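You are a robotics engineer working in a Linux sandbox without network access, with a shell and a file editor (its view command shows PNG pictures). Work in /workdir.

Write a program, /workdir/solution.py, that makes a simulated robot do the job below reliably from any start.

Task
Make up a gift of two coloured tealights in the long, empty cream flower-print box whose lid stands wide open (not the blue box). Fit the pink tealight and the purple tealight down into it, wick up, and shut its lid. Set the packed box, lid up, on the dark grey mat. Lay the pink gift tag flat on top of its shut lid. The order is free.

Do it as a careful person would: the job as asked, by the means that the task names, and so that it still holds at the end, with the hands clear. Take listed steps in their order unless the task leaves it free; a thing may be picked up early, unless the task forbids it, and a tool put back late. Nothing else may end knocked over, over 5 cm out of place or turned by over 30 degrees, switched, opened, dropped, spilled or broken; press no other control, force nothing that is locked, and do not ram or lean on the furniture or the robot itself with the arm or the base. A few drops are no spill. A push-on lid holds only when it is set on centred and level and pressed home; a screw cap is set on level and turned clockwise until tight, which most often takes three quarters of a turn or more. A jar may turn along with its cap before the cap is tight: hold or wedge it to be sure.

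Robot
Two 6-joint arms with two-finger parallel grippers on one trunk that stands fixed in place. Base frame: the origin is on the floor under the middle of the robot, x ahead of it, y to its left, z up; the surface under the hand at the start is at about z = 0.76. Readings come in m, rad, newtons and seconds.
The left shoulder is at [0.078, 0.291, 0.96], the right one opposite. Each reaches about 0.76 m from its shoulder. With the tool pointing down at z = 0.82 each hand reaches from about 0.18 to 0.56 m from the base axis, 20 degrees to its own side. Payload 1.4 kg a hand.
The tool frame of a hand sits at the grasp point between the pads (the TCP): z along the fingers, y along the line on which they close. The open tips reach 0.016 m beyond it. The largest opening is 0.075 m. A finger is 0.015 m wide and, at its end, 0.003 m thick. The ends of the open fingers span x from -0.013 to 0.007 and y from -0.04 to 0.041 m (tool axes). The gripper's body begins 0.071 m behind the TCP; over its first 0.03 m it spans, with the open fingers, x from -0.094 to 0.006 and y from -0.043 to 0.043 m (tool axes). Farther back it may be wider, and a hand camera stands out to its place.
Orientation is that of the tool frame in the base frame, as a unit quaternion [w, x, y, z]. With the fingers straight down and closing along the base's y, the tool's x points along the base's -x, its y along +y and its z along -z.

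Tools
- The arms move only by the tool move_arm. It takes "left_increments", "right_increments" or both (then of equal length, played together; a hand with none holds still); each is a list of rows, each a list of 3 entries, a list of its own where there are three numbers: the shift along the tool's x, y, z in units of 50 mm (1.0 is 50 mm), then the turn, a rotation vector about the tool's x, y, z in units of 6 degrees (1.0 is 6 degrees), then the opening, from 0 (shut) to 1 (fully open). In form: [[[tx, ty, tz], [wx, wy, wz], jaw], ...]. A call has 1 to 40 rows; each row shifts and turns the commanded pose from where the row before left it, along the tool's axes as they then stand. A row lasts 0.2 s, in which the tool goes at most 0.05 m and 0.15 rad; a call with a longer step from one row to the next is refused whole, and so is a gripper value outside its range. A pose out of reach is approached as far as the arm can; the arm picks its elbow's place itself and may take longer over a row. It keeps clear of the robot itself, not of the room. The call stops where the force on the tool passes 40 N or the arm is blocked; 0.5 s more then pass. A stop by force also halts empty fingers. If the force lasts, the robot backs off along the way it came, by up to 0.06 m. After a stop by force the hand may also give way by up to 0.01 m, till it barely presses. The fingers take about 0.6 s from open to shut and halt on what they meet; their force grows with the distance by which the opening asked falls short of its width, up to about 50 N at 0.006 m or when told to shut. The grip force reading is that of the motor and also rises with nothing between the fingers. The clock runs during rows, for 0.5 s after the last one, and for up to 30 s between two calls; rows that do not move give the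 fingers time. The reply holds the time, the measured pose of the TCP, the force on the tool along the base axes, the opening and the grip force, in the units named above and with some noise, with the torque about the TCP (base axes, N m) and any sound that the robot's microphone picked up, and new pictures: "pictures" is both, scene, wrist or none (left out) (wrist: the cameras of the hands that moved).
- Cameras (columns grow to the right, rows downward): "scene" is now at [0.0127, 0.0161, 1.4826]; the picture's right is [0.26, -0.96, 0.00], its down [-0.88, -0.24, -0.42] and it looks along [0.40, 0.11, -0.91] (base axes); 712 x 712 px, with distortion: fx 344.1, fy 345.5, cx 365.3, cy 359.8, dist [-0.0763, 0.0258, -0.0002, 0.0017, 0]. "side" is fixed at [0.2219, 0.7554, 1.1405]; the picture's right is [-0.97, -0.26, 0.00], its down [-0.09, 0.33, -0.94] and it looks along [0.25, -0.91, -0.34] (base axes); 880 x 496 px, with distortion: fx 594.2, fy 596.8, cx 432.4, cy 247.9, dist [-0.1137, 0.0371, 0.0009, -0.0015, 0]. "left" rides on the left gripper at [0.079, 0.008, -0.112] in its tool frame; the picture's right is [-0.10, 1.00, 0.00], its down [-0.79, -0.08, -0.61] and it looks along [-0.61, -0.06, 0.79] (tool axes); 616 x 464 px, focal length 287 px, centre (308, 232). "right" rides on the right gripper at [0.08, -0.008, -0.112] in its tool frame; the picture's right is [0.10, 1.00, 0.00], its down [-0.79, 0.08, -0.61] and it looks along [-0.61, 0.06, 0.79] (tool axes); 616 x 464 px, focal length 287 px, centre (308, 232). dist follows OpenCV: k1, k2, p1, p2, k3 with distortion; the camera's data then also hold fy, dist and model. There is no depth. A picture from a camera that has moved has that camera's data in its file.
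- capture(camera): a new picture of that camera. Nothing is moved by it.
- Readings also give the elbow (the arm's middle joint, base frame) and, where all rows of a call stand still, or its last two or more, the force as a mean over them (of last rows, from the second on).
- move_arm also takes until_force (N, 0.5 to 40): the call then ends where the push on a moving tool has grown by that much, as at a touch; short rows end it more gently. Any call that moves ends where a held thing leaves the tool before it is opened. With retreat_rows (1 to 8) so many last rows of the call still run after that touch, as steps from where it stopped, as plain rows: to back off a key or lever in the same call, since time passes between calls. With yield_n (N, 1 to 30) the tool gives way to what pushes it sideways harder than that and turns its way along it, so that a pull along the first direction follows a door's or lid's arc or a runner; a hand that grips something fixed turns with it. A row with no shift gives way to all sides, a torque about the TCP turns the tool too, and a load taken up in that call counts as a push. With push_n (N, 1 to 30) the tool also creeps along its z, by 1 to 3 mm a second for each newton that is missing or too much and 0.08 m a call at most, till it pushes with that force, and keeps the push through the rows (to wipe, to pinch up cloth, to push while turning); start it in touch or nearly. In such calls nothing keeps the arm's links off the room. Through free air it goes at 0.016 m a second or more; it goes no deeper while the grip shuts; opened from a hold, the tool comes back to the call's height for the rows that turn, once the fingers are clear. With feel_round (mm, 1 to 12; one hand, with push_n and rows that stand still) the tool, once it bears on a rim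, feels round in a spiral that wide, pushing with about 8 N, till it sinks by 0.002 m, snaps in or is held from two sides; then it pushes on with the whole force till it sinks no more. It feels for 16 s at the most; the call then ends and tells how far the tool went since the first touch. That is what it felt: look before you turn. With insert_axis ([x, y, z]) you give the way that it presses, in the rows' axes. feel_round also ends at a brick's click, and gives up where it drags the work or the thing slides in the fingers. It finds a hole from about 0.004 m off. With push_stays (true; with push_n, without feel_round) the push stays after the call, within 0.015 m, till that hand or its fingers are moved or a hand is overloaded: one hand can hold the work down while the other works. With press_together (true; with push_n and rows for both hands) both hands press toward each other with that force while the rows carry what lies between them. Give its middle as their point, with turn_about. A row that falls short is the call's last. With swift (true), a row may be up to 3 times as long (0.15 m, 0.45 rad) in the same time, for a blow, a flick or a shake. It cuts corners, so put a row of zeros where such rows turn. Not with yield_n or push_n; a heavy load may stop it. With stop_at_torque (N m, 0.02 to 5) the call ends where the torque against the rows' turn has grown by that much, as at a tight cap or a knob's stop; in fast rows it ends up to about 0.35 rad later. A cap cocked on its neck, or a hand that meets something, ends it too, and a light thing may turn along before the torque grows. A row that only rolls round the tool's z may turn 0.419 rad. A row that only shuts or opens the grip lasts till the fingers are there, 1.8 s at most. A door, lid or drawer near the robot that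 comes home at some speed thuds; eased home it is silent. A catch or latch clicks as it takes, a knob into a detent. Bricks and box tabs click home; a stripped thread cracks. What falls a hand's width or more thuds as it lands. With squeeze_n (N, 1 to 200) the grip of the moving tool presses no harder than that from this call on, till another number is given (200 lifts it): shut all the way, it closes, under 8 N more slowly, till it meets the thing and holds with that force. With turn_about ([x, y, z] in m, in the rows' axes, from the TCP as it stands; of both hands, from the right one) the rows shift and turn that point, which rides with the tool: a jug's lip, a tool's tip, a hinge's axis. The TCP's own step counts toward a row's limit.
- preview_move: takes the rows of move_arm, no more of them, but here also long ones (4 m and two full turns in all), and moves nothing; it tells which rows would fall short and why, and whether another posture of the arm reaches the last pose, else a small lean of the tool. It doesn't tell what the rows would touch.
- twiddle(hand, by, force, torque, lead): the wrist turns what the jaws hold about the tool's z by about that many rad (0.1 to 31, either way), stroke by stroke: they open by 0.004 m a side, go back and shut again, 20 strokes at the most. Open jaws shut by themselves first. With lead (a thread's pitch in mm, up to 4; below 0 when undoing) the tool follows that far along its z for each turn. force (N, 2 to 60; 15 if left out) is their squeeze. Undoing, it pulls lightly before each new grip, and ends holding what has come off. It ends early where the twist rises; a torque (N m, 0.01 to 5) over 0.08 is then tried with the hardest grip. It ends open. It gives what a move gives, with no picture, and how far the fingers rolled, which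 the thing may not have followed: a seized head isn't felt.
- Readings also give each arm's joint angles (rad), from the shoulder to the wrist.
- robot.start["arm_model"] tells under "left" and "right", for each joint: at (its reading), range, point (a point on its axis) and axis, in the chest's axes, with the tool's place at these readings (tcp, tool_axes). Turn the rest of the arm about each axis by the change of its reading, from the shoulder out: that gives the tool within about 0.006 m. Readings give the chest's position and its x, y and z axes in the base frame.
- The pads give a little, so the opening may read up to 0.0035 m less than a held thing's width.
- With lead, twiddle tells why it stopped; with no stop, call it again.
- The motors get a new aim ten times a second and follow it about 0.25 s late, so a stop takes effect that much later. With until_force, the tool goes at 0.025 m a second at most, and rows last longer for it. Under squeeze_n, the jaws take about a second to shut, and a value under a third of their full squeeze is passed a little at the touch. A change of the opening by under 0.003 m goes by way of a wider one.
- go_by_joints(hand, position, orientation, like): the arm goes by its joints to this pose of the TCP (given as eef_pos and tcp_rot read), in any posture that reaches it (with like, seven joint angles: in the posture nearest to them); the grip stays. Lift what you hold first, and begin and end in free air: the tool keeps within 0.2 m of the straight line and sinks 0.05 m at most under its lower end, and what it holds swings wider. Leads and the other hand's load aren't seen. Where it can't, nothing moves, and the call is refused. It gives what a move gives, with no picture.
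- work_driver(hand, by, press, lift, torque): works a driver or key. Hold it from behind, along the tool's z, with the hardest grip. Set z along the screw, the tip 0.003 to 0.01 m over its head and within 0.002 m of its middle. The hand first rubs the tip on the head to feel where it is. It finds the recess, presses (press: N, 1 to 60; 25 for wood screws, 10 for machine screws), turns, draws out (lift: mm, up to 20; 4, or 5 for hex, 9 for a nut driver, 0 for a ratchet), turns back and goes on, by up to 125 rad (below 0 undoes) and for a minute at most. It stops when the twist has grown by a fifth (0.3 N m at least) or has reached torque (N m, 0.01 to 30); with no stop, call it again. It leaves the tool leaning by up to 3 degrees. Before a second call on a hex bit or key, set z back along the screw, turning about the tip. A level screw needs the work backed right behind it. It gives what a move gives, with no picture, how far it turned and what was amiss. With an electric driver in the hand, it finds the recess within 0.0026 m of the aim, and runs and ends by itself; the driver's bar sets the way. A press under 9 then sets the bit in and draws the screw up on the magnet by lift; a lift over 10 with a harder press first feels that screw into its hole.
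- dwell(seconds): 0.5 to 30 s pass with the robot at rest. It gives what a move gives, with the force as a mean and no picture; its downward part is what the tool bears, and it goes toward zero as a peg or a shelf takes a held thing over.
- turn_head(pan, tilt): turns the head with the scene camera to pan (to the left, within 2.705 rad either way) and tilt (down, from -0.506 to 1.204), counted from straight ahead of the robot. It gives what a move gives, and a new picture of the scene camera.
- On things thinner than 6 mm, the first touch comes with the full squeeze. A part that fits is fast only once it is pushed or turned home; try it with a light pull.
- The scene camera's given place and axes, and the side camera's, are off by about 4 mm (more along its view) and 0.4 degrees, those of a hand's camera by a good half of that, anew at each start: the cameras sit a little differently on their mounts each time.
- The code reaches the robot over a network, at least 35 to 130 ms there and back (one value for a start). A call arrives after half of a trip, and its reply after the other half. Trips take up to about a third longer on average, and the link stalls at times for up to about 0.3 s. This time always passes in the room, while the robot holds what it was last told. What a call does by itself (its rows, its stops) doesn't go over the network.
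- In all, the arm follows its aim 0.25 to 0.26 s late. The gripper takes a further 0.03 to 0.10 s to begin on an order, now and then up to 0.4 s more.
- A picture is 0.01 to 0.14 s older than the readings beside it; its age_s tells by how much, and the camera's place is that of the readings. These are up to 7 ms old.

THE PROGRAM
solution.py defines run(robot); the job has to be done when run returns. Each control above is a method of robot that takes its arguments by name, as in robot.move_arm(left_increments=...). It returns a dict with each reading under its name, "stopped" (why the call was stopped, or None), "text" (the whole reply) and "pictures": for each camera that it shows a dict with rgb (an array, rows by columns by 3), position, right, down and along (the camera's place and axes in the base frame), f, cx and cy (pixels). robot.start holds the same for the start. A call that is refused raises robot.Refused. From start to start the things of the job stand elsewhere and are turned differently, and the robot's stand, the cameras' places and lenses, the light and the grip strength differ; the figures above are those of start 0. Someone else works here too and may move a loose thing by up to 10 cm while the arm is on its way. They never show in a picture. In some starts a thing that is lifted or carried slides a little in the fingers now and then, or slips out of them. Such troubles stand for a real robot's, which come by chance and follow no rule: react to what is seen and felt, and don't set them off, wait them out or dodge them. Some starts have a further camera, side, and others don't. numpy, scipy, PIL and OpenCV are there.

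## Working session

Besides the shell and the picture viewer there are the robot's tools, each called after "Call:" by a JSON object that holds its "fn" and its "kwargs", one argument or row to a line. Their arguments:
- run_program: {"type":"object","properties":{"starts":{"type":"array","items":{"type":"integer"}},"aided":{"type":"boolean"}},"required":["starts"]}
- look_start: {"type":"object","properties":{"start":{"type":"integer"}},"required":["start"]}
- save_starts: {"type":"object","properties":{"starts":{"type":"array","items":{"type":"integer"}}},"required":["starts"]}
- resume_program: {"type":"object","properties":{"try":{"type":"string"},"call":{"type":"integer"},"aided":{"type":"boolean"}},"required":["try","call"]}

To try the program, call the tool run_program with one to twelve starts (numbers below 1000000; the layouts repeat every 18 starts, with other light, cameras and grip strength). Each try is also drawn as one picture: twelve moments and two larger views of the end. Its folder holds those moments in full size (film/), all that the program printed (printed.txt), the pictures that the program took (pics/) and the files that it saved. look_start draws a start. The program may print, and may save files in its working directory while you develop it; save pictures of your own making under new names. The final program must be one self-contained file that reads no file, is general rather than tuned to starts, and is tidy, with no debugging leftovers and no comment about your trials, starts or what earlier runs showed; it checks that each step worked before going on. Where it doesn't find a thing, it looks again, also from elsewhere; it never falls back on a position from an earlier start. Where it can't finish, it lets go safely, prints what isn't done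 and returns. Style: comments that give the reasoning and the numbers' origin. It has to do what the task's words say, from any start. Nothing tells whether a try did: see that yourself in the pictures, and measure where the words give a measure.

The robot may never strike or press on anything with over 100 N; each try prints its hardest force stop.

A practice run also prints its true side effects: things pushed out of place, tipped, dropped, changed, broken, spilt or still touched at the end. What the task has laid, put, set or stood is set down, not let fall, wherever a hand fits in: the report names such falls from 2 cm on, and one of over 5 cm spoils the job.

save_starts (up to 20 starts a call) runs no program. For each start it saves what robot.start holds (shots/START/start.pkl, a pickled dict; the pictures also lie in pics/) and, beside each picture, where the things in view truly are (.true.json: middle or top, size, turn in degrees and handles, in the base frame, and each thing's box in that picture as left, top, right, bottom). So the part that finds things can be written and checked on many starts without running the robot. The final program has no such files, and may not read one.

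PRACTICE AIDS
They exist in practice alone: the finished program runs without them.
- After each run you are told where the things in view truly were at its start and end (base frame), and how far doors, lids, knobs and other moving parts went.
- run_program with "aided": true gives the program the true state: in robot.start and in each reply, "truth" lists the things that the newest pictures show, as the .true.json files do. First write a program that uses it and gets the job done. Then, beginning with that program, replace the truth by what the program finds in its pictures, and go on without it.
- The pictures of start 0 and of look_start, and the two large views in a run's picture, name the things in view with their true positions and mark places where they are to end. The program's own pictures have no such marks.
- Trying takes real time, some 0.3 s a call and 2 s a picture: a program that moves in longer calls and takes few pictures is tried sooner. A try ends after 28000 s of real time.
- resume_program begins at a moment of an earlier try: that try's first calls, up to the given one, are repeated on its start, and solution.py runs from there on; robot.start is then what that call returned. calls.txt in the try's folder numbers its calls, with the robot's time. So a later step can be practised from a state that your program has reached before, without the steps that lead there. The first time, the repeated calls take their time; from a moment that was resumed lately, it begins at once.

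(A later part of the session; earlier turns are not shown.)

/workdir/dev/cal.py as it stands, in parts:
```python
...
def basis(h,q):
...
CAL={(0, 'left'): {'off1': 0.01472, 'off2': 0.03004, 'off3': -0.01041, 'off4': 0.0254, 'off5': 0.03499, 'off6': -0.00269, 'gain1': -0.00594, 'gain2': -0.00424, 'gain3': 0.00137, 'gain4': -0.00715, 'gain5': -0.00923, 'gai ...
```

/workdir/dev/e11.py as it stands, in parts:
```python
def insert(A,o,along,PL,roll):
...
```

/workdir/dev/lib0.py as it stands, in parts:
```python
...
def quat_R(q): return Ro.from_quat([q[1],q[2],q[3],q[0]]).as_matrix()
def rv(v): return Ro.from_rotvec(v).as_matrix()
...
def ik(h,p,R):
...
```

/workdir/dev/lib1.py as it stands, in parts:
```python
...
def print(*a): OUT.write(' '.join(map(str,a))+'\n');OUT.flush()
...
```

Call:
{"fn": "run_program", "kwargs": {
  "starts": [1,4,8,9,15,16],
  "aided": true
}}

```text
start 1: the program ran to its end; ended at 13 s after 7 calls; force stops 0; side effects: none; picture: runs/015_start1/film.png
truly, at the start (base frame, m): tealight middle [0.505, -0.08, 0.772], turned -81.0 degrees; flowered gift box top [0.508, 0.047, 0.766], turned 79.0 degrees; tealight middle [0.565, 0.287, 0.767], turned 112.0 degrees; flowered gift box lid middle [0.478, 0.053, 0.805], turned to 120.9 degrees (shut 0.0, open 135.0); flowered gift box middle [0.508, 0.047, 0.774], turned 79.0 degrees; piercing mat top [0.303, 0.227, 0.769], turned 165.0 degrees; chipboard tag middle [0.313, -0.185, 0.761], turned -28.0 degrees; piercing mat middle [0.303, 0.227, 0.764], turned 169.0 degrees; chipboard tag middle [0.515, 0.4, 0.761], turned -82.0 degrees; ribbon middle [0.6, 0.137, 0.771], its own corners [[0.57, 0.152, 0.776], [0.57, 0.152, 0.767], [0.581, 0.107, 0.767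], [0.58, 0.107, 0.776]], 13% lying open; peach ribbon spool middle [0.602, 0.137, 0.771], turned -90.0 degrees; peach paper sheet middle [0.545, -0.4, 0.76], its own corners [[0.467, -0.298, 0.761], [0.475, -0.508, 0.76], [0.623, -0.502, 0.76], [0.615, -0.293, 0.76]], 100% lying open; powdered tag middle [0.505, -0.625, 0.761], turned -85.0 degrees; chipboard tag middle [0.59, 0.41, 0.761], turned -96.0 degrees; paper piercer middle [0.632, 0.034, 0.77], turned -64.0 degrees; grid pad middle [0.62, 0.002, 0.762], turned -90.0 degrees
truly, at the end (base frame, m): tealight middle [0.505, -0.08, 0.772], turned -81.0 degrees; flowered gift box top [0.508, 0.047, 0.766], turned 79.0 degrees; tealight middle [0.565, 0.287, 0.767], turned 112.0 degrees; flowered gift box lid middle [0.478, 0.053, 0.805], turned to 120.9 degrees (shut 0.0, open 135.0); flowered gift box middle [0.508, 0.047, 0.774], turned 79.0 degrees; piercing mat top [0.303, 0.227, 0.769], turned 165.0 degrees; chipboard tag middle [0.313, -0.185, 0.761], turned -28.0 degrees; piercing mat middle [0.303, 0.227, 0.764], turned 169.0 degrees; powdered tag middle [0.505, -0.625, 0.761], turned -85.0 degrees; chipboard tag middle [0.515, 0.4, 0.761], turned -82.0 degrees; peach paper sheet middle [0.545, -0.4, 0.76], its own corners [[0.467, -0.298, 0.761], [0.475, -0.508, 0.76], [0.623, -0.502, 0.76], [0.615, -0.293, 0.76]], 100% lying open; score board middle [0.55, 0.604, 0.767], turned -90.0 degrees; chipboard tag middle [0.59, 0.41, 0.761], turned -96.0 degrees
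truly, parts that move: flowered gift box lid turns from 0 (shut) to 135 (open) degrees: 120.9 at the start, 120.9 to 120.9 on the way, 120.9 at the end

start 4: the program ran to its end; ended at 5 s after 3 calls; force stops 0; side effects: none; picture: runs/015_start4/film.png
truly, at the start (base frame, m): tealight middle [0.469, -0.071, 0.772], turned -54.0 degrees; flowered gift box top [0.485, 0.055, 0.766], turned 99.0 degrees; tealight middle [0.549, 0.249, 0.767], turned -168.0 degrees; flowered gift box lid middle [0.455, 0.05, 0.805], turned to 120.2 degrees (shut 0.0, open 135.0); flowered gift box middle [0.485, 0.055, 0.774], turned 99.0 degrees; piercing mat top [0.31, 0.044, 0.769], turned 77.0 degrees; chipboard tag middle [0.246, -0.11, 0.761], turned 150.0 degrees; piercing mat middle [0.31, 0.044, 0.764], turned 80.0 degrees; peach paper sheet middle [0.495, -0.4, 0.76], its own corners [[0.417, -0.298, 0.761], [0.425, -0.508, 0.76], [0.573, -0.502, 0.76], [0.565, -0.292, 0.76]], 100% lying open; ribbon middle [0.55, 0.137, 0.771], its own corners [[0.52, 0.152, 0.776], [0.52, 0.152, 0.767], [0.531, 0.107, 0.767], [0.53, 0.107, 0.776]], 13% lying open; peach ribbon spool middle [0.552, 0.137, 0.771], turned -90.0 degrees; powdered tag middle [0.455, -0.625, 0.761], turned -85.0 degrees; chipboard tag middle [0.465, 0.4, 0.761], turned -82.0 degrees; grid pad middle [0.57, 0.002, 0.762], turned -90.0 degrees; paper piercer middle [0.582, 0.034, 0.77], turned -64.0 degrees; rubber stamp middle [0.63, -0.44, 0.773], turned -80.0 degrees
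truly, at the end (base frame, m): tealight middle [0.469, -0.071, 0.772], turned -54.0 degrees; flowered gift box top [0.485, 0.055, 0.766], turned 99.0 degrees; tealight middle [0.549, 0.249, 0.767], turned -168.0 degrees; flowered gift box lid middle [0.455, 0.05, 0.805], turned to 120.2 degrees (shut 0.0, open 135.0); flowered gift box middle [0.485, 0.055, 0.774], turned 99.0 degrees; piercing mat top [0.31, 0.044, 0.769], turned 77.0 degrees; chipboard tag middle [0.246, -0.11, 0.761], turned 150.0 degrees; chipboard tag middle [0.465, 0.4, 0.761], turned -82.0 degrees; powdered tag middle [0.455, -0.625, 0.761], turned -85.0 degrees; peach paper sheet middle [0.495, -0.4, 0.76], its own corners [[0.417, -0.298, 0.761], [0.425, -0.508, 0.76], [0.573, -0.502, 0.76], [0.565, -0.292, 0.76]], 100% lying open; score board middle [0.5, 0.604, 0.767], turned -90.0 degrees; chipboard tag middle [0.54, 0.41, 0.761], turned -96.0 degrees; heat tile middle [0.5, -0.76, 0.763], turned -90.0 degrees; glue stick middle [0.64, -0.53, 0.808], turned -90.0 degrees; rubber stamp middle [0.63, -0.44, 0.773], turned -80.0 degrees
truly, parts that move: flowered gift box lid turns from 0 (shut) to 135 (open) degrees: 120.2 at the start, 120.2 to 120.2 on the way, 120.2 at the end

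start 8: the program ran to its end; ended at 6 s after 3 calls; force stops 0; side effects: none; picture: runs/015_start8/film.png
truly, at the start (base frame, m): tealight middle [0.449, 0.194, 0.772], turned -36.0 degrees; flowered gift box top [0.375, 0.311, 0.766], turned 144.0 degrees; tealight middle [0.249, 0.53, 0.767], turned 150.0 degrees; flowered gift box lid middle [0.357, 0.287, 0.805], turned to 120.2 degrees (shut 0.0, open 135.0); flowered gift box middle [0.375, 0.311, 0.774], turned 144.0 degrees; piercing mat top [0.201, 0.124, 0.769], turned 57.0 degrees; chipboard tag middle [0.302, -0.046, 0.761], turned -17.0 degrees; piercing mat middle [0.201, 0.124, 0.764], turned 61.0 degrees; ribbon middle [0.363, 0.415, 0.771], its own corners [[0.331, 0.404, 0.776], [0.331, 0.404, 0.767], [0.37, 0.38, 0.767], [0.37, 0.38, 0.776]], 13% lying open; peach ribbon spool middle [0.364, 0.417, 0.771], turned -45.0 degrees; bead pot lid middle [0.355, 0.578, 0.784], turned -45.0 degrees; bead pot middle [0.357, 0.58, 0.773], turned -45.0 degrees; chipboard tag middle [0.117, 0.541, 0.761], turned -37.0 degrees; paper piercer middle [0.458, 0.365, 0.77], turned -19.0 degrees; chipboard tag middle [0.163, 0.601, 0.761], turned -51.0 degrees; grid pad middle [0.472, 0.334, 0.762], turned -45.0 degrees
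truly, at the end (base frame, m): tealight middle [0.449, 0.194, 0.772], turned -36.0 degrees; flowered gift box top [0.375, 0.311, 0.766], turned 144.0 degrees; tealight middle [0.249, 0.53, 0.767], turned 150.0 degrees; flowered gift box lid middle [0.357, 0.287, 0.805], turned to 120.2 degrees (shut 0.0, open 135.0); flowered gift box middle [0.375, 0.311, 0.774], turned 144.0 degrees; piercing mat top [0.201, 0.124, 0.769], turned 57.0 degrees; chipboard tag middle [0.302, -0.046, 0.761], turned -17.0 degrees; chipboard tag middle [0.117, 0.541, 0.761], turned -37.0 degrees; chipboard tag middle [0.163, 0.601, 0.761], turned -51.0 degrees; bead pot lid middle [0.355, 0.578, 0.784], turned -45.0 degrees; bead pot middle [0.357, 0.58, 0.773], turned -45.0 degrees; peach ribbon spool middle [0.364, 0.417, 0.771], turned -45.0 degrees; ribbon middle [0.363, 0.415, 0.771], its own corners [[0.331, 0.404, 0.776], [0.331, 0.404, 0.767], [0.37, 0.38, 0.767], [0.37, 0.38, 0.776]], 13% lying open; chipboard tag middle [0.148, 0.757, 0.761], turned -49.0 degrees; paper piercer middle [0.458, 0.365, 0.77], turned -19.0 degrees; punch lever middle [0.388, 0.791, 0.834], turned to -0.0 degrees (shut 0.0, open 20.0)
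truly, parts that move: flowered gift box lid turns from 0 (shut) to 135 (open) degrees: 120.2 at the start, 120.2 to 120.2 on the way, 120.2 at the end; punch lever turns from 0 (shut) to 20 (open) degrees: -0 at the start, -0 to -0 on the way, -0 at the end

start 9: the program ran to its end; ended at 6 s after 3 calls; force stops 0; side effects: none; picture: runs/015_start9/film.png
truly, at the start (base frame, m): tealight middle [0.551, -0.133, 0.772], turned -30.0 degrees; flowered gift box top [0.558, -0.012, 0.766], turned 90.0 degrees; tealight middle [0.496, 0.157, 0.767], turned 58.0 degrees; flowered gift box lid middle [0.528, -0.012, 0.805], turned to 120.9 degrees (shut 0.0, open 135.0); flowered gift box middle [0.558, -0.012, 0.774], turned 90.0 degrees; piercing mat top [0.383, -0.039, 0.769], turned -90.0 degrees; chipboard tag middle [0.422, -0.205, 0.761], turned 17.0 degrees; piercing mat middle [0.383, -0.039, 0.764], turned -86.0 degrees; bone folder middle [0.629, -0.157, 0.768], turned -148.0 degrees; ball stylus middle [0.659, -0.182, 0.77], turned -164.0 degrees; ribbon middle [0.65, 0.087, 0.771], its own corners [[0.62, 0.102, 0.776], [0.62, 0.102, 0.767], [0.631, 0.057, 0.767], [0.63, 0.057, 0.776]], 13% lying open; peach ribbon spool middle [0.652, 0.087, 0.771], turned -90.0 degrees; chipboard tag middle [0.565, 0.35, 0.761], turned -82.0 degrees; peach paper sheet middle [0.595, -0.45, 0.76], its own corners [[0.517, -0.348, 0.761], [0.525, -0.558, 0.76], [0.673, -0.552, 0.76], [0.665, -0.343, 0.76]], 100% lying open; grid pad middle [0.67, -0.048, 0.762], turned -90.0 degrees; paper piercer middle [0.682, -0.016, 0.77], turned -64.0 degrees
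truly, at the end (base frame, m): tealight middle [0.551, -0.133, 0.772], turned -30.0 degrees; flowered gift box top [0.558, -0.012, 0.766], turned 90.0 degrees; tealight middle [0.496, 0.157, 0.767], turned 58.0 degrees; flowered gift box lid middle [0.528, -0.012, 0.805], turned to 120.9 degrees (shut 0.0, open 135.0); flowered gift box middle [0.558, -0.012, 0.774], turned 90.0 degrees; piercing mat top [0.383, -0.039, 0.769], turned -90.0 degrees; chipboard tag middle [0.422, -0.205, 0.761], turned 17.0 degrees; chipboard tag middle [0.565, 0.35, 0.761], turned -82.0 degrees; peach paper sheet middle [0.595, -0.45, 0.76], its own corners [[0.517, -0.348, 0.761], [0.525, -0.558, 0.76], [0.673, -0.552, 0.76], [0.665, -0.343, 0.76]], 100% lying open; powdered tag middle [0.555, -0.675, 0.761], turned -85.0 degrees; score board middle [0.6, 0.554, 0.767], turned -90.0 degrees
truly, parts that move: flowered gift box lid turns from 0 (shut) to 135 (open) degrees: 120.9 at the start, 120.9 to 120.9 on the way, 120.9 at the end

start 15: the program ran to its end; ended at 13 s after 7 calls; force stops 0; side effects: none; picture: runs/015_start15/film.png
truly, at the start (base frame, m): tealight middle [0.537, -0.075, 0.772], turned 9.0 degrees; flowered gift box top [0.509, 0.052, 0.766], turned 77.0 degrees; tealight middle [0.644, 0.338, 0.767], turned 102.0 degrees; flowered gift box lid middle [0.479, 0.058, 0.805], turned to 120.9 degrees (shut 0.0, open 135.0); flowered gift box middle [0.509, 0.052, 0.774], turned 77.0 degrees; piercing mat top [0.297, 0.127, 0.769], turned -79.0 degrees; chipboard tag middle [0.243, -0.029, 0.761], turned -109.0 degrees; piercing mat middle [0.297, 0.127, 0.764], turned -75.0 degrees; peach paper sheet middle [0.545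, -0.4, 0.76], its own corners [[0.467, -0.298, 0.761], [0.475, -0.508, 0.76], [0.623, -0.502, 0.76], [0.615, -0.293, 0.76]], 100% lying open; chipboard tag middle [0.515, 0.4, 0.761], turned -82.0 degrees; powdered tag middle [0.505, -0.625, 0.761], turned -85.0 degrees; ribbon middle [0.6, 0.137, 0.771], its own corners [[0.57, 0.152, 0.776], [0.57, 0.152, 0.767], [0.581, 0.107, 0.767], [0.58, 0.107, 0.776]], 13% lying open; peach ribbon spool middle [0.602, 0.137, 0.771], turned -90.0 degrees; chipboard tag middle [0.59, 0.41, 0.761], turned -96.0 degrees; paper piercer middle [0.632, 0.034, 0.77], turned -64.0 degrees; grid pad middle [0.62, 0.002, 0.762], turned -90.0 degrees
truly, at the end (base frame, m): tealight middle [0.537, -0.075, 0.772], turned 9.0 degrees; flowered gift box top [0.509, 0.052, 0.766], turned 77.0 degrees; tealight middle [0.644, 0.338, 0.767], turned 102.0 degrees; flowered gift box lid middle [0.479, 0.058, 0.805], turned to 120.9 degrees (shut 0.0, open 135.0); flowered gift box middle [0.509, 0.052, 0.774], turned 77.0 degrees; piercing mat top [0.297, 0.127, 0.769], turned -79.0 degrees; chipboard tag middle [0.243, -0.029, 0.761], turned -109.0 degrees; chipboard tag middle [0.515, 0.4, 0.761], turned -82.0 degrees; powdered tag middle [0.505, -0.625, 0.761], turned -85.0 degrees; peach paper sheet middle [0.545, -0.4, 0.76], its own corners [[0.467, -0.298, 0.761], [0.475, -0.508, 0.76], [0.623, -0.502, 0.76], [0.615, -0.293, 0.76]], 100% lying open; score board middle [0.55, 0.604, 0.767], turned -90.0 degrees; piercing mat middle [0.297, 0.127, 0.764], turned -75.0 degrees; chipboard tag middle [0.59, 0.41, 0.761], turned -96.0 degrees
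truly, parts that move: flowered gift box lid turns from 0 (shut) to 135 (open) degrees: 120.9 at the start, 120.9 to 120.9 on the way, 120.9 at the end

start 16: the program ran to its end; ended at 17 s after 7 calls; force stops 0; side effects: none; picture: runs/015_start16/film.png
truly, at the start (base frame, m): tealight middle [0.483, -0.127, 0.772], turned -174.0 degrees; flowered gift box top [0.46, 0.0, 0.766], turned 98.0 degrees; tealight middle [0.41, 0.292, 0.767], turned -87.0 degrees; flowered gift box lid middle [0.43, -0.004, 0.805], turned to 120.9 degrees (shut 0.0, open 135.0); flowered gift box middle [0.46, 0.0, 0.774], turned 98.0 degrees; piercing mat top [0.245, 0.147, 0.769], turned 178.0 degrees; chipboard tag middle [0.238, -0.247, 0.761], turned -113.0 degrees; piercing mat middle [0.245, 0.147, 0.764], turned -178.0 degrees; peach paper sheet middle [0.495, -0.45, 0.76], its own corners [[0.417, -0.348, 0.761], [0.425, -0.558, 0.76], [0.573, -0.552, 0.76], [0.565, -0.342, 0.76]], 100% lying open; ribbon middle [0.55, 0.087, 0.771], its own corners [[0.52, 0.102, 0.776], [0.52, 0.102, 0.767], [0.531, 0.057, 0.767], [0.53, 0.057, 0.776]], 13% lying open; powdered tag middle [0.455, -0.675, 0.761], turned -85.0 degrees; peach ribbon spool middle [0.552, 0.087, 0.771], turned -90.0 degrees; chipboard tag middle [0.465, 0.35, 0.761], turned -82.0 degrees; chipboard tag middle [0.54, 0.36, 0.761], turned -96.0 degrees; rubber stamp middle [0.63, -0.49, 0.773], turned -80.0 degrees; paper piercer middle [0.582, -0.016, 0.77], turned -64.0 degrees
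truly, at the end (base frame, m): tealight middle [0.483, -0.127, 0.772], turned -174.0 degrees; flowered gift box top [0.46, 0.0, 0.766], turned 98.0 degrees; tealight middle [0.41, 0.292, 0.767], turned -87.0 degrees; flowered gift box lid middle [0.43, -0.004, 0.805], turned to 120.9 degrees (shut 0.0, open 135.0); flowered gift box middle [0.46, 0.0, 0.774], turned 98.0 degrees; piercing mat top [0.245, 0.147, 0.769], turned 178.0 degrees; chipboard tag middle [0.238, -0.247, 0.761], turned -113.0 degrees; peach paper sheet middle [0.495, -0.45, 0.76], its own corners [[0.417, -0.348, 0.761], [0.425, -0.558, 0.76], [0.573, -0.552, 0.76], [0.565, -0.342, 0.76]], 100% lying open; score board middle [0.5, 0.554, 0.767], turned -90.0 degrees; chipboard tag middle [0.465, 0.35, 0.761], turned -82.0 degrees; powdered tag middle [0.455, -0.675, 0.761], turned -85.0 degrees; piercing mat middle [0.245, 0.147, 0.764], turned -178.0 degrees; chipboard tag middle [0.54, 0.36, 0.761], turned -96.0 degrees; rubber stamp middle [0.63, -0.49, 0.773], turned -80.0 degrees
truly, parts that move: flowered gift box lid turns from 0 (shut) to 135 (open) degrees: 120.9 at the start, 120.9 to 120.9 on the way, 120.9 at the end
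```

```bash
cd /workdir; python3 - <<'EOF'
import cv2,glob,numpy as np
ims=[]
for s in (1,4,8,9,15,16):
    f=sorted(glob.glob(f'runs/015_start{s}/pics/*_scene.png'))[-1];i=cv2.imread(f)
    c=i[215:455,150:510];ims.append(cv2.resize(c,None,fx=1.7,fy=1.7,interpolation=cv2.INTER_CUBIC))
cv2.imwrite('v/a.png',np.vstack([np.hstack(ims[k:k+2]) for k in (0,2,4)]))
EOF
```

```text
(no output)
```

View /workdir/v/a.png

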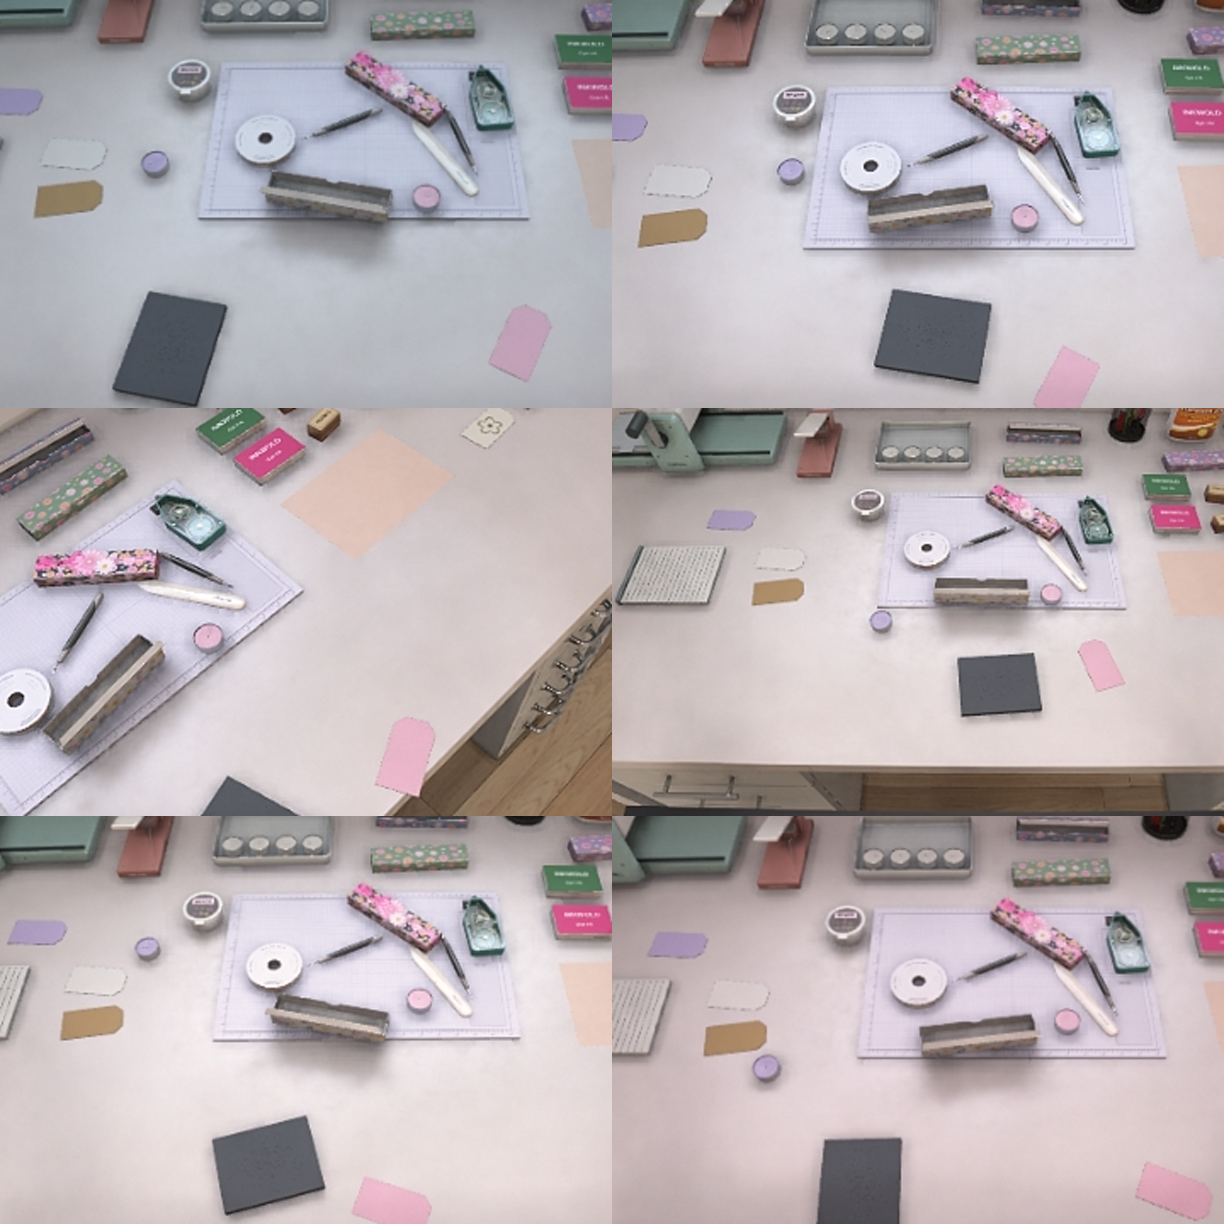

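```bash
cd /workdir; cat > dev/geo.py <<'EOF'
exec(open('dev/lib0.py').read());exec(open('dev/cal.py').read())
import cv2
def cam(o,h,start):
    p=np.array(o[h+'_eef_pos']);R=quat_R(o[h+'_tcp_rot']);B=basis(h,ik(h,p,R)[0]);e=sum(B[n]*v for n,v in CAL[start,h].items())
    pic=o['pictures'][h];D=rv(e[:3]);return p+D@(np.array(pic['position'])-p)+e[3:],D@np.c_[pic['right'],pic['down'],pic['along']]
def lines(lid,F=12,S=9):
    a=np.radians(lid);e=np.array([0,np.cos(a),np.sin(a)]);n=np.array([0,np.sin(a),-np.cos(a)]);H=np.array([0,-19.5,20]);X=np.array([1,0,0])
    L=[]
    for z in (0,19):
        c=[(81,20,z),(-81,20,z),(-81,-20,z),(81,-20,z)];L+=[(c[i],c[i-1]) for i in range(4)]
    for s in(-1,1): L+=[(H+s*81*X,H+s*81*X+40*e),(H+s*81*X+40*e,H+s*81*X+40*e+F*n),(H+s*81*X+S*n,H+s*81*X+40*e+S*n)]
    L+=[(H+81*X+40*e,H-81*X+40*e),(H+81*X+40*e+F*n,H-81*X+40*e+F*n)]
    return np.array(L,float)/1000
out=[]
for d,idx,st in (('013_start0',2,0),('013_start0',5,0),('009_start0',2,0),('009_start0',8,0)):
    o=[o for t,o in pickle.load(open(f'runs/{d}/log.pkl','rb')) if 'left' in o['pictures']][idx if d[2]=='9' else idx-1]
    pos,Rc=cam(o,'left',st);b=[t for t in o['truth'] if t['name']=='flowered gift box' and 'centre' in t][0];lid=[t for t in o['truth'] if 'lid' in t['name'] and 'flow' in t['name']][0]['now']
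    L=lines(lid)@rv([0,0,np.radians(b['yaw']+180)]).T+[*b['centre'][:2],b['foot_top_z'][0]]
    X=(L-pos)@Rc;u=X[...,:2]/X[...,2:]*287.3+[307.5,231.5];k=2.2
    im=cv2.resize(o['pictures']['left']['rgb'][:,:,::-1],None,fx=k,fy=k,interpolation=cv2.INTER_CUBIC)
    for a,c in (u+.5)*k-.5:
        for t in np.linspace(0,1,int(np.linalg.norm(a-c)/9)+2): cv2.circle(im,tuple(np.round(a+(c-a)*t).astype(int)),1,(0,0,255),-1)
    out.append(im[:700,330:960] if d[2]=='3' else im[100:640,250:880])
cv2.imwrite('v/a.png',np.vstack([np.hstack(out[:2]),np.hstack(out[2:])]))
EOF
python3 dev/geo.py
```

```text
(no output)
```

View /workdir/v/a.png

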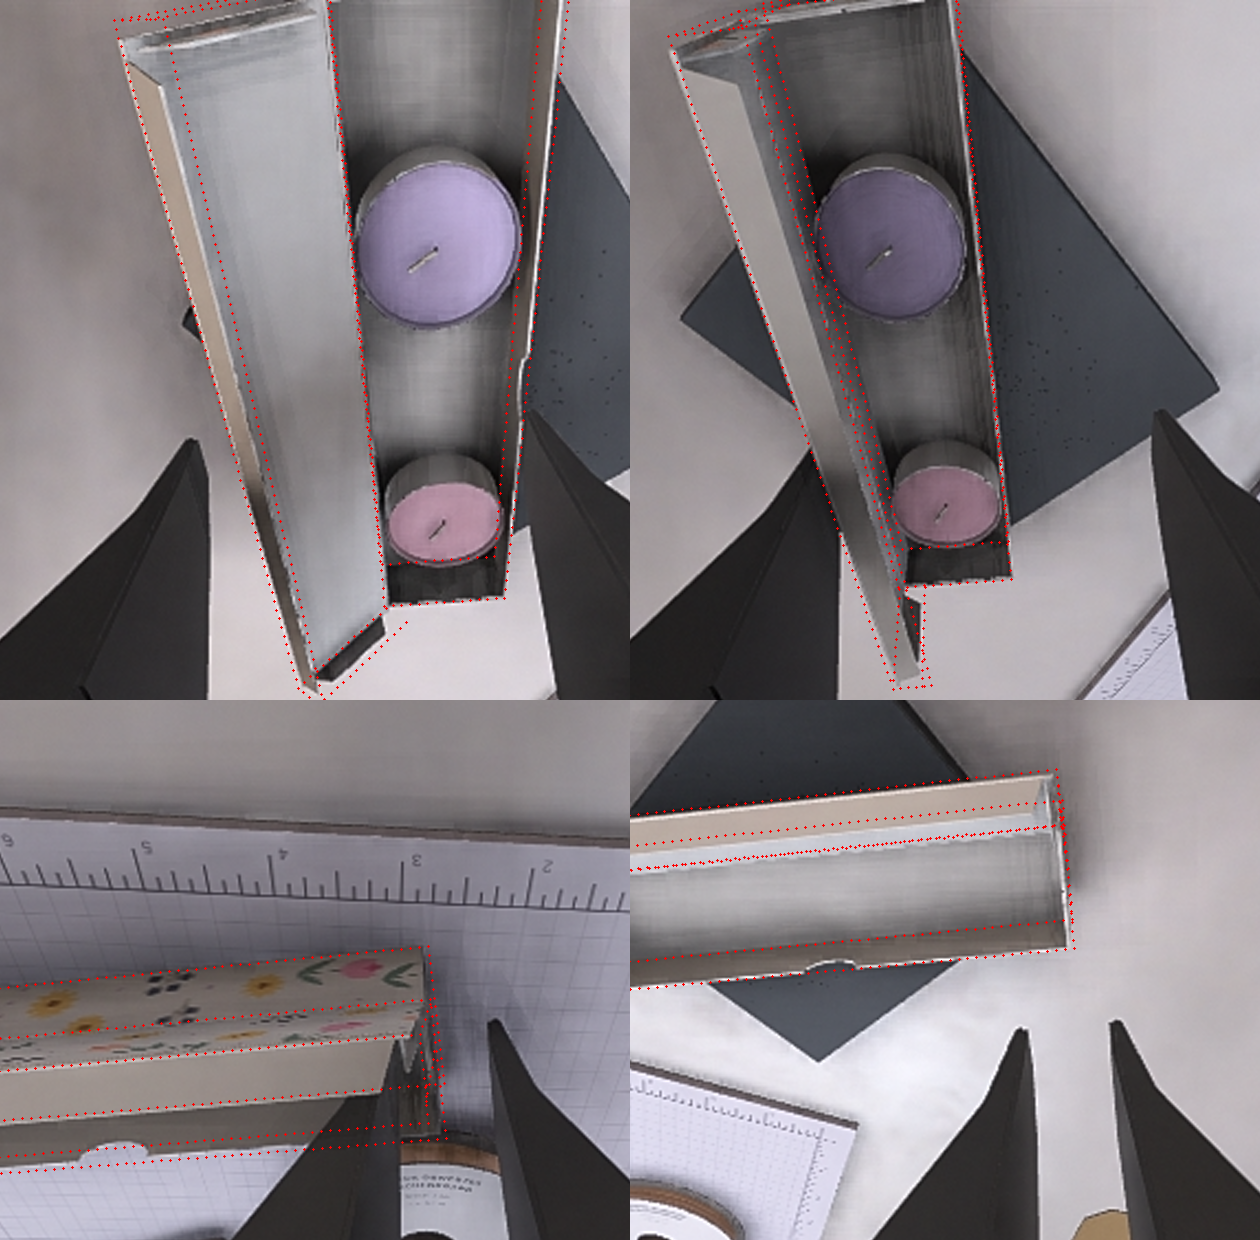

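```bash
cd /workdir; cat > dev/col.py <<'EOF'
import numpy as np,cv2,pickle,sys,glob
sys.path.insert(0,'dev');from layouts import LAY
np.set_printoptions(precision=2,suppress=True,linewidth=200)
def proj(pic,P):
    X=(np.array(P,float)-pic['position'])@np.c_[pic['right'],pic['down'],pic['along']];x=X[:,:2]/X[:,2:];k=pic.get('dist',[0]*5);r=(x**2).sum(1)[:,None]
    return x*(1+k[0]*r+k[1]*r*r)*[pic['f'],pic.get('fy',pic['f'])]+[pic['cx'],pic['cy']]
S={};W=[]
for s in range(18):
    d=pickle.load(open(f'shots/{s}/start.pkl','rb'));pic=d['pictures']['scene'];L=np.log(pic['rgb']+6.)
    T=LAY[s];m=[t for t in T if t['name']=='piercing mat'][0]
    def at(P,r=1): 
        u=np.round(proj(pic,[P])[0]).astype(int);return np.median(L[u[1]-r:u[1]+r+1,u[0]-r:u[0]+r+1].reshape(-1,3),0)
    c=L[200:420,230:560].reshape(-1,3);l=c.mean(1);w=np.median(c[(l>np.percentile(l,55))&(l<np.percentile(l,95))],0);W.append(np.r_[np.exp(w.mean()),w[0]-w[1],w[2]-w[1]])
    for t in T:
        n=t['name'];c=np.array(t['centre']);
        if n=='tealight': n+=' pink' if c[2]>0.77 else ' purple';c[2]+=0.007
        if n=='chipboard tag': n+=' pink' if c[1]<0.15 else ' other'
        if n=='grid pad': c=c+[0.0,0,0.003]
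        if n not in('tealight pink','tealight purple','chipboard tag pink','piercing mat','grid pad','peach paper sheet'):continue
        v=at(c)-w
        if n=='piercing mat' or v.mean()>-0.7:S.setdefault(n,[]).append([v.mean(),v[0]-v[1],v[2]-v[1]])
print('white',np.percentile(W,[0,50,100],axis=0).T.tolist().__repr__()[:0],np.percentile(W,[0,50,100],axis=0).T)
for n,v in S.items(): print(n,len(v),*np.percentile(v,[10,50,90],axis=0).T)
tips={'left':[],'right':[]}
for s in range(18):
    d=pickle.load(open(f'shots/{s}/start.pkl','rb'))
    for h in tips:
        g=d['pictures'][h]['rgb'].mean(2);r=[]
        for (u,v) in (((237,200),(390,187)) if h=='left' else ((237,192),(387,204))):
            w=g[v-25:v+30,u-25:u+25];th=(np.percentile(w,5)+np.percentile(w,70))/2;n,lab=cv2.connectedComponents((w<th).astype(np.uint8));k=np.bincount(lab[-1][lab[-1]>0]).argmax();ys,xs=np.nonzero(lab==k)
            r+=[u-25+xs[ys<ys.min()+4].mean(),v-25+ys.min()]
        tips[h].append(r)
for h in tips:
    a=np.array(tips[h]);print(h,np.median(a,0),1.48*np.median(abs(a-np.median(a,0)),0),'sep',np.percentile(a[:,2]-a[:,0],[15,50,85]))
L=pickle.load(open('runs/003_start0/log.pkl','rb'));r=[]
for t,o in L:
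    if 'left' in o['pictures']:
        c=np.log(o['pictures']['left']['rgb'][:180]+6.).reshape(-1,3);l=c.mean(1);w=np.median(c[(l>np.percentile(l,55))&(l<np.percentile(l,95))],0);r.append([np.exp(w.mean()),w[0]-w[1],w[2]-w[1]])
print(np.array(r).T)
EOF
python3 dev/col.py; python3 -c "
import pickle;d=pickle.load(open('/workdir/shots/0/start.pkl','rb'));print({k:v for k,v in d['pictures']['scene'].items() if k!='rgb'});print({k:v for k,v in d['pictures']['left'].items() if k!='rgb'})"
```

```text
white  [[177.63 212.6  247.97]
 [ -0.04   0.03   0.09]
 [ -0.01   0.02   0.05]]
tealight pink 18 [-0.05 -0.    0.03] [0.12 0.14 0.15] [0.07 0.08 0.09]
chipboard tag pink 18 [-0.1  -0.05 -0.  ] [0.17 0.19 0.21] [0.07 0.08 0.09]
piercing mat 18 [-0.88 -0.82 -0.77] [-0.08 -0.06 -0.05] [0.04 0.05 0.07]
peach paper sheet 14 [-0.12 -0.1  -0.04] [0.08 0.09 0.1 ] [-0.08 -0.07 -0.06]
grid pad 14 [0.03 0.05 0.09] [-0.03 -0.02 -0.02] [0.01 0.05 0.07]
tealight purple 5 [-0.18 -0.15 -0.11] [0.02 0.03 0.05] [0.15 0.16 0.16]
left [234.68 200.   384.28 187.  ] [8.2  2.96 3.39 2.22] sep [138.83 153.32 156.34]
right [229.36 186.   382.18 200.  ] [4.95 2.96 2.18 2.96] sep [150.84 153.49 156.85]
[[201.64 205.98 210.65 211.31 208.65 207.31 195.65 217.64 196.99 205.65 201.31 200.98 208.98 209.31 196.98 195.98 215.98 207.98 202.98 213.98 203.98 193.32 194.32 202.98 193.65 215.31 205.98 206.98
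  188.98 215.31 199.98 215.31 209.98 212.31]
 [  0.04   0.03   0.02   0.04   0.03   0.03   0.04   0.03   0.03   0.02   0.03   0.03   0.03   0.03   0.03   0.03   0.02   0.03   0.03   0.03   0.03   0.03   0.03   0.03   0.03   0.03   0.03   0.03
    0.03   0.03   0.03   0.03   0.03   0.03]
 [  0.02   0.03   0.03   0.02   0.02   0.03   0.02   0.03   0.02   0.03   0.03   0.03   0.02   0.01   0.03   0.04   0.03   0.03   0.03   0.03   0.03   0.03   0.03   0.03   0.03   0.03   0.03   0.03
    0.03   0.03   0.03   0.03   0.03   0.03]]
{'position': array([0.0127, 0.0161, 1.4826]), 'right': array([ 0.2649, -0.9643,  0.    ]), 'down': array([-0.8759, -0.2406, -0.4182]), 'along': array([ 0.4033,  0.1108, -0.9084]), 'f': 344.1, 'cx': 365.3, 'cy': 359.8, 'fy': 345.5, 'dist': array([-0.0763,  0.0258, -0.0002,  0.0017,  0.    ]), 'model': 'radial', 'age_s': 0.025}
{'position': array([0.2173, 0.1611, 1.1079]), 'right': array([ 0.0972,  0.9952, -0.0089]), 'down': array([ 0.7859, -0.0713,  0.6142]), 'along': array([ 0.6106, -0.0667, -0.7891]), 'f': 287.3, 'cx': 308.0, 'cy': 232.0, 'age_s': 0.04}
```

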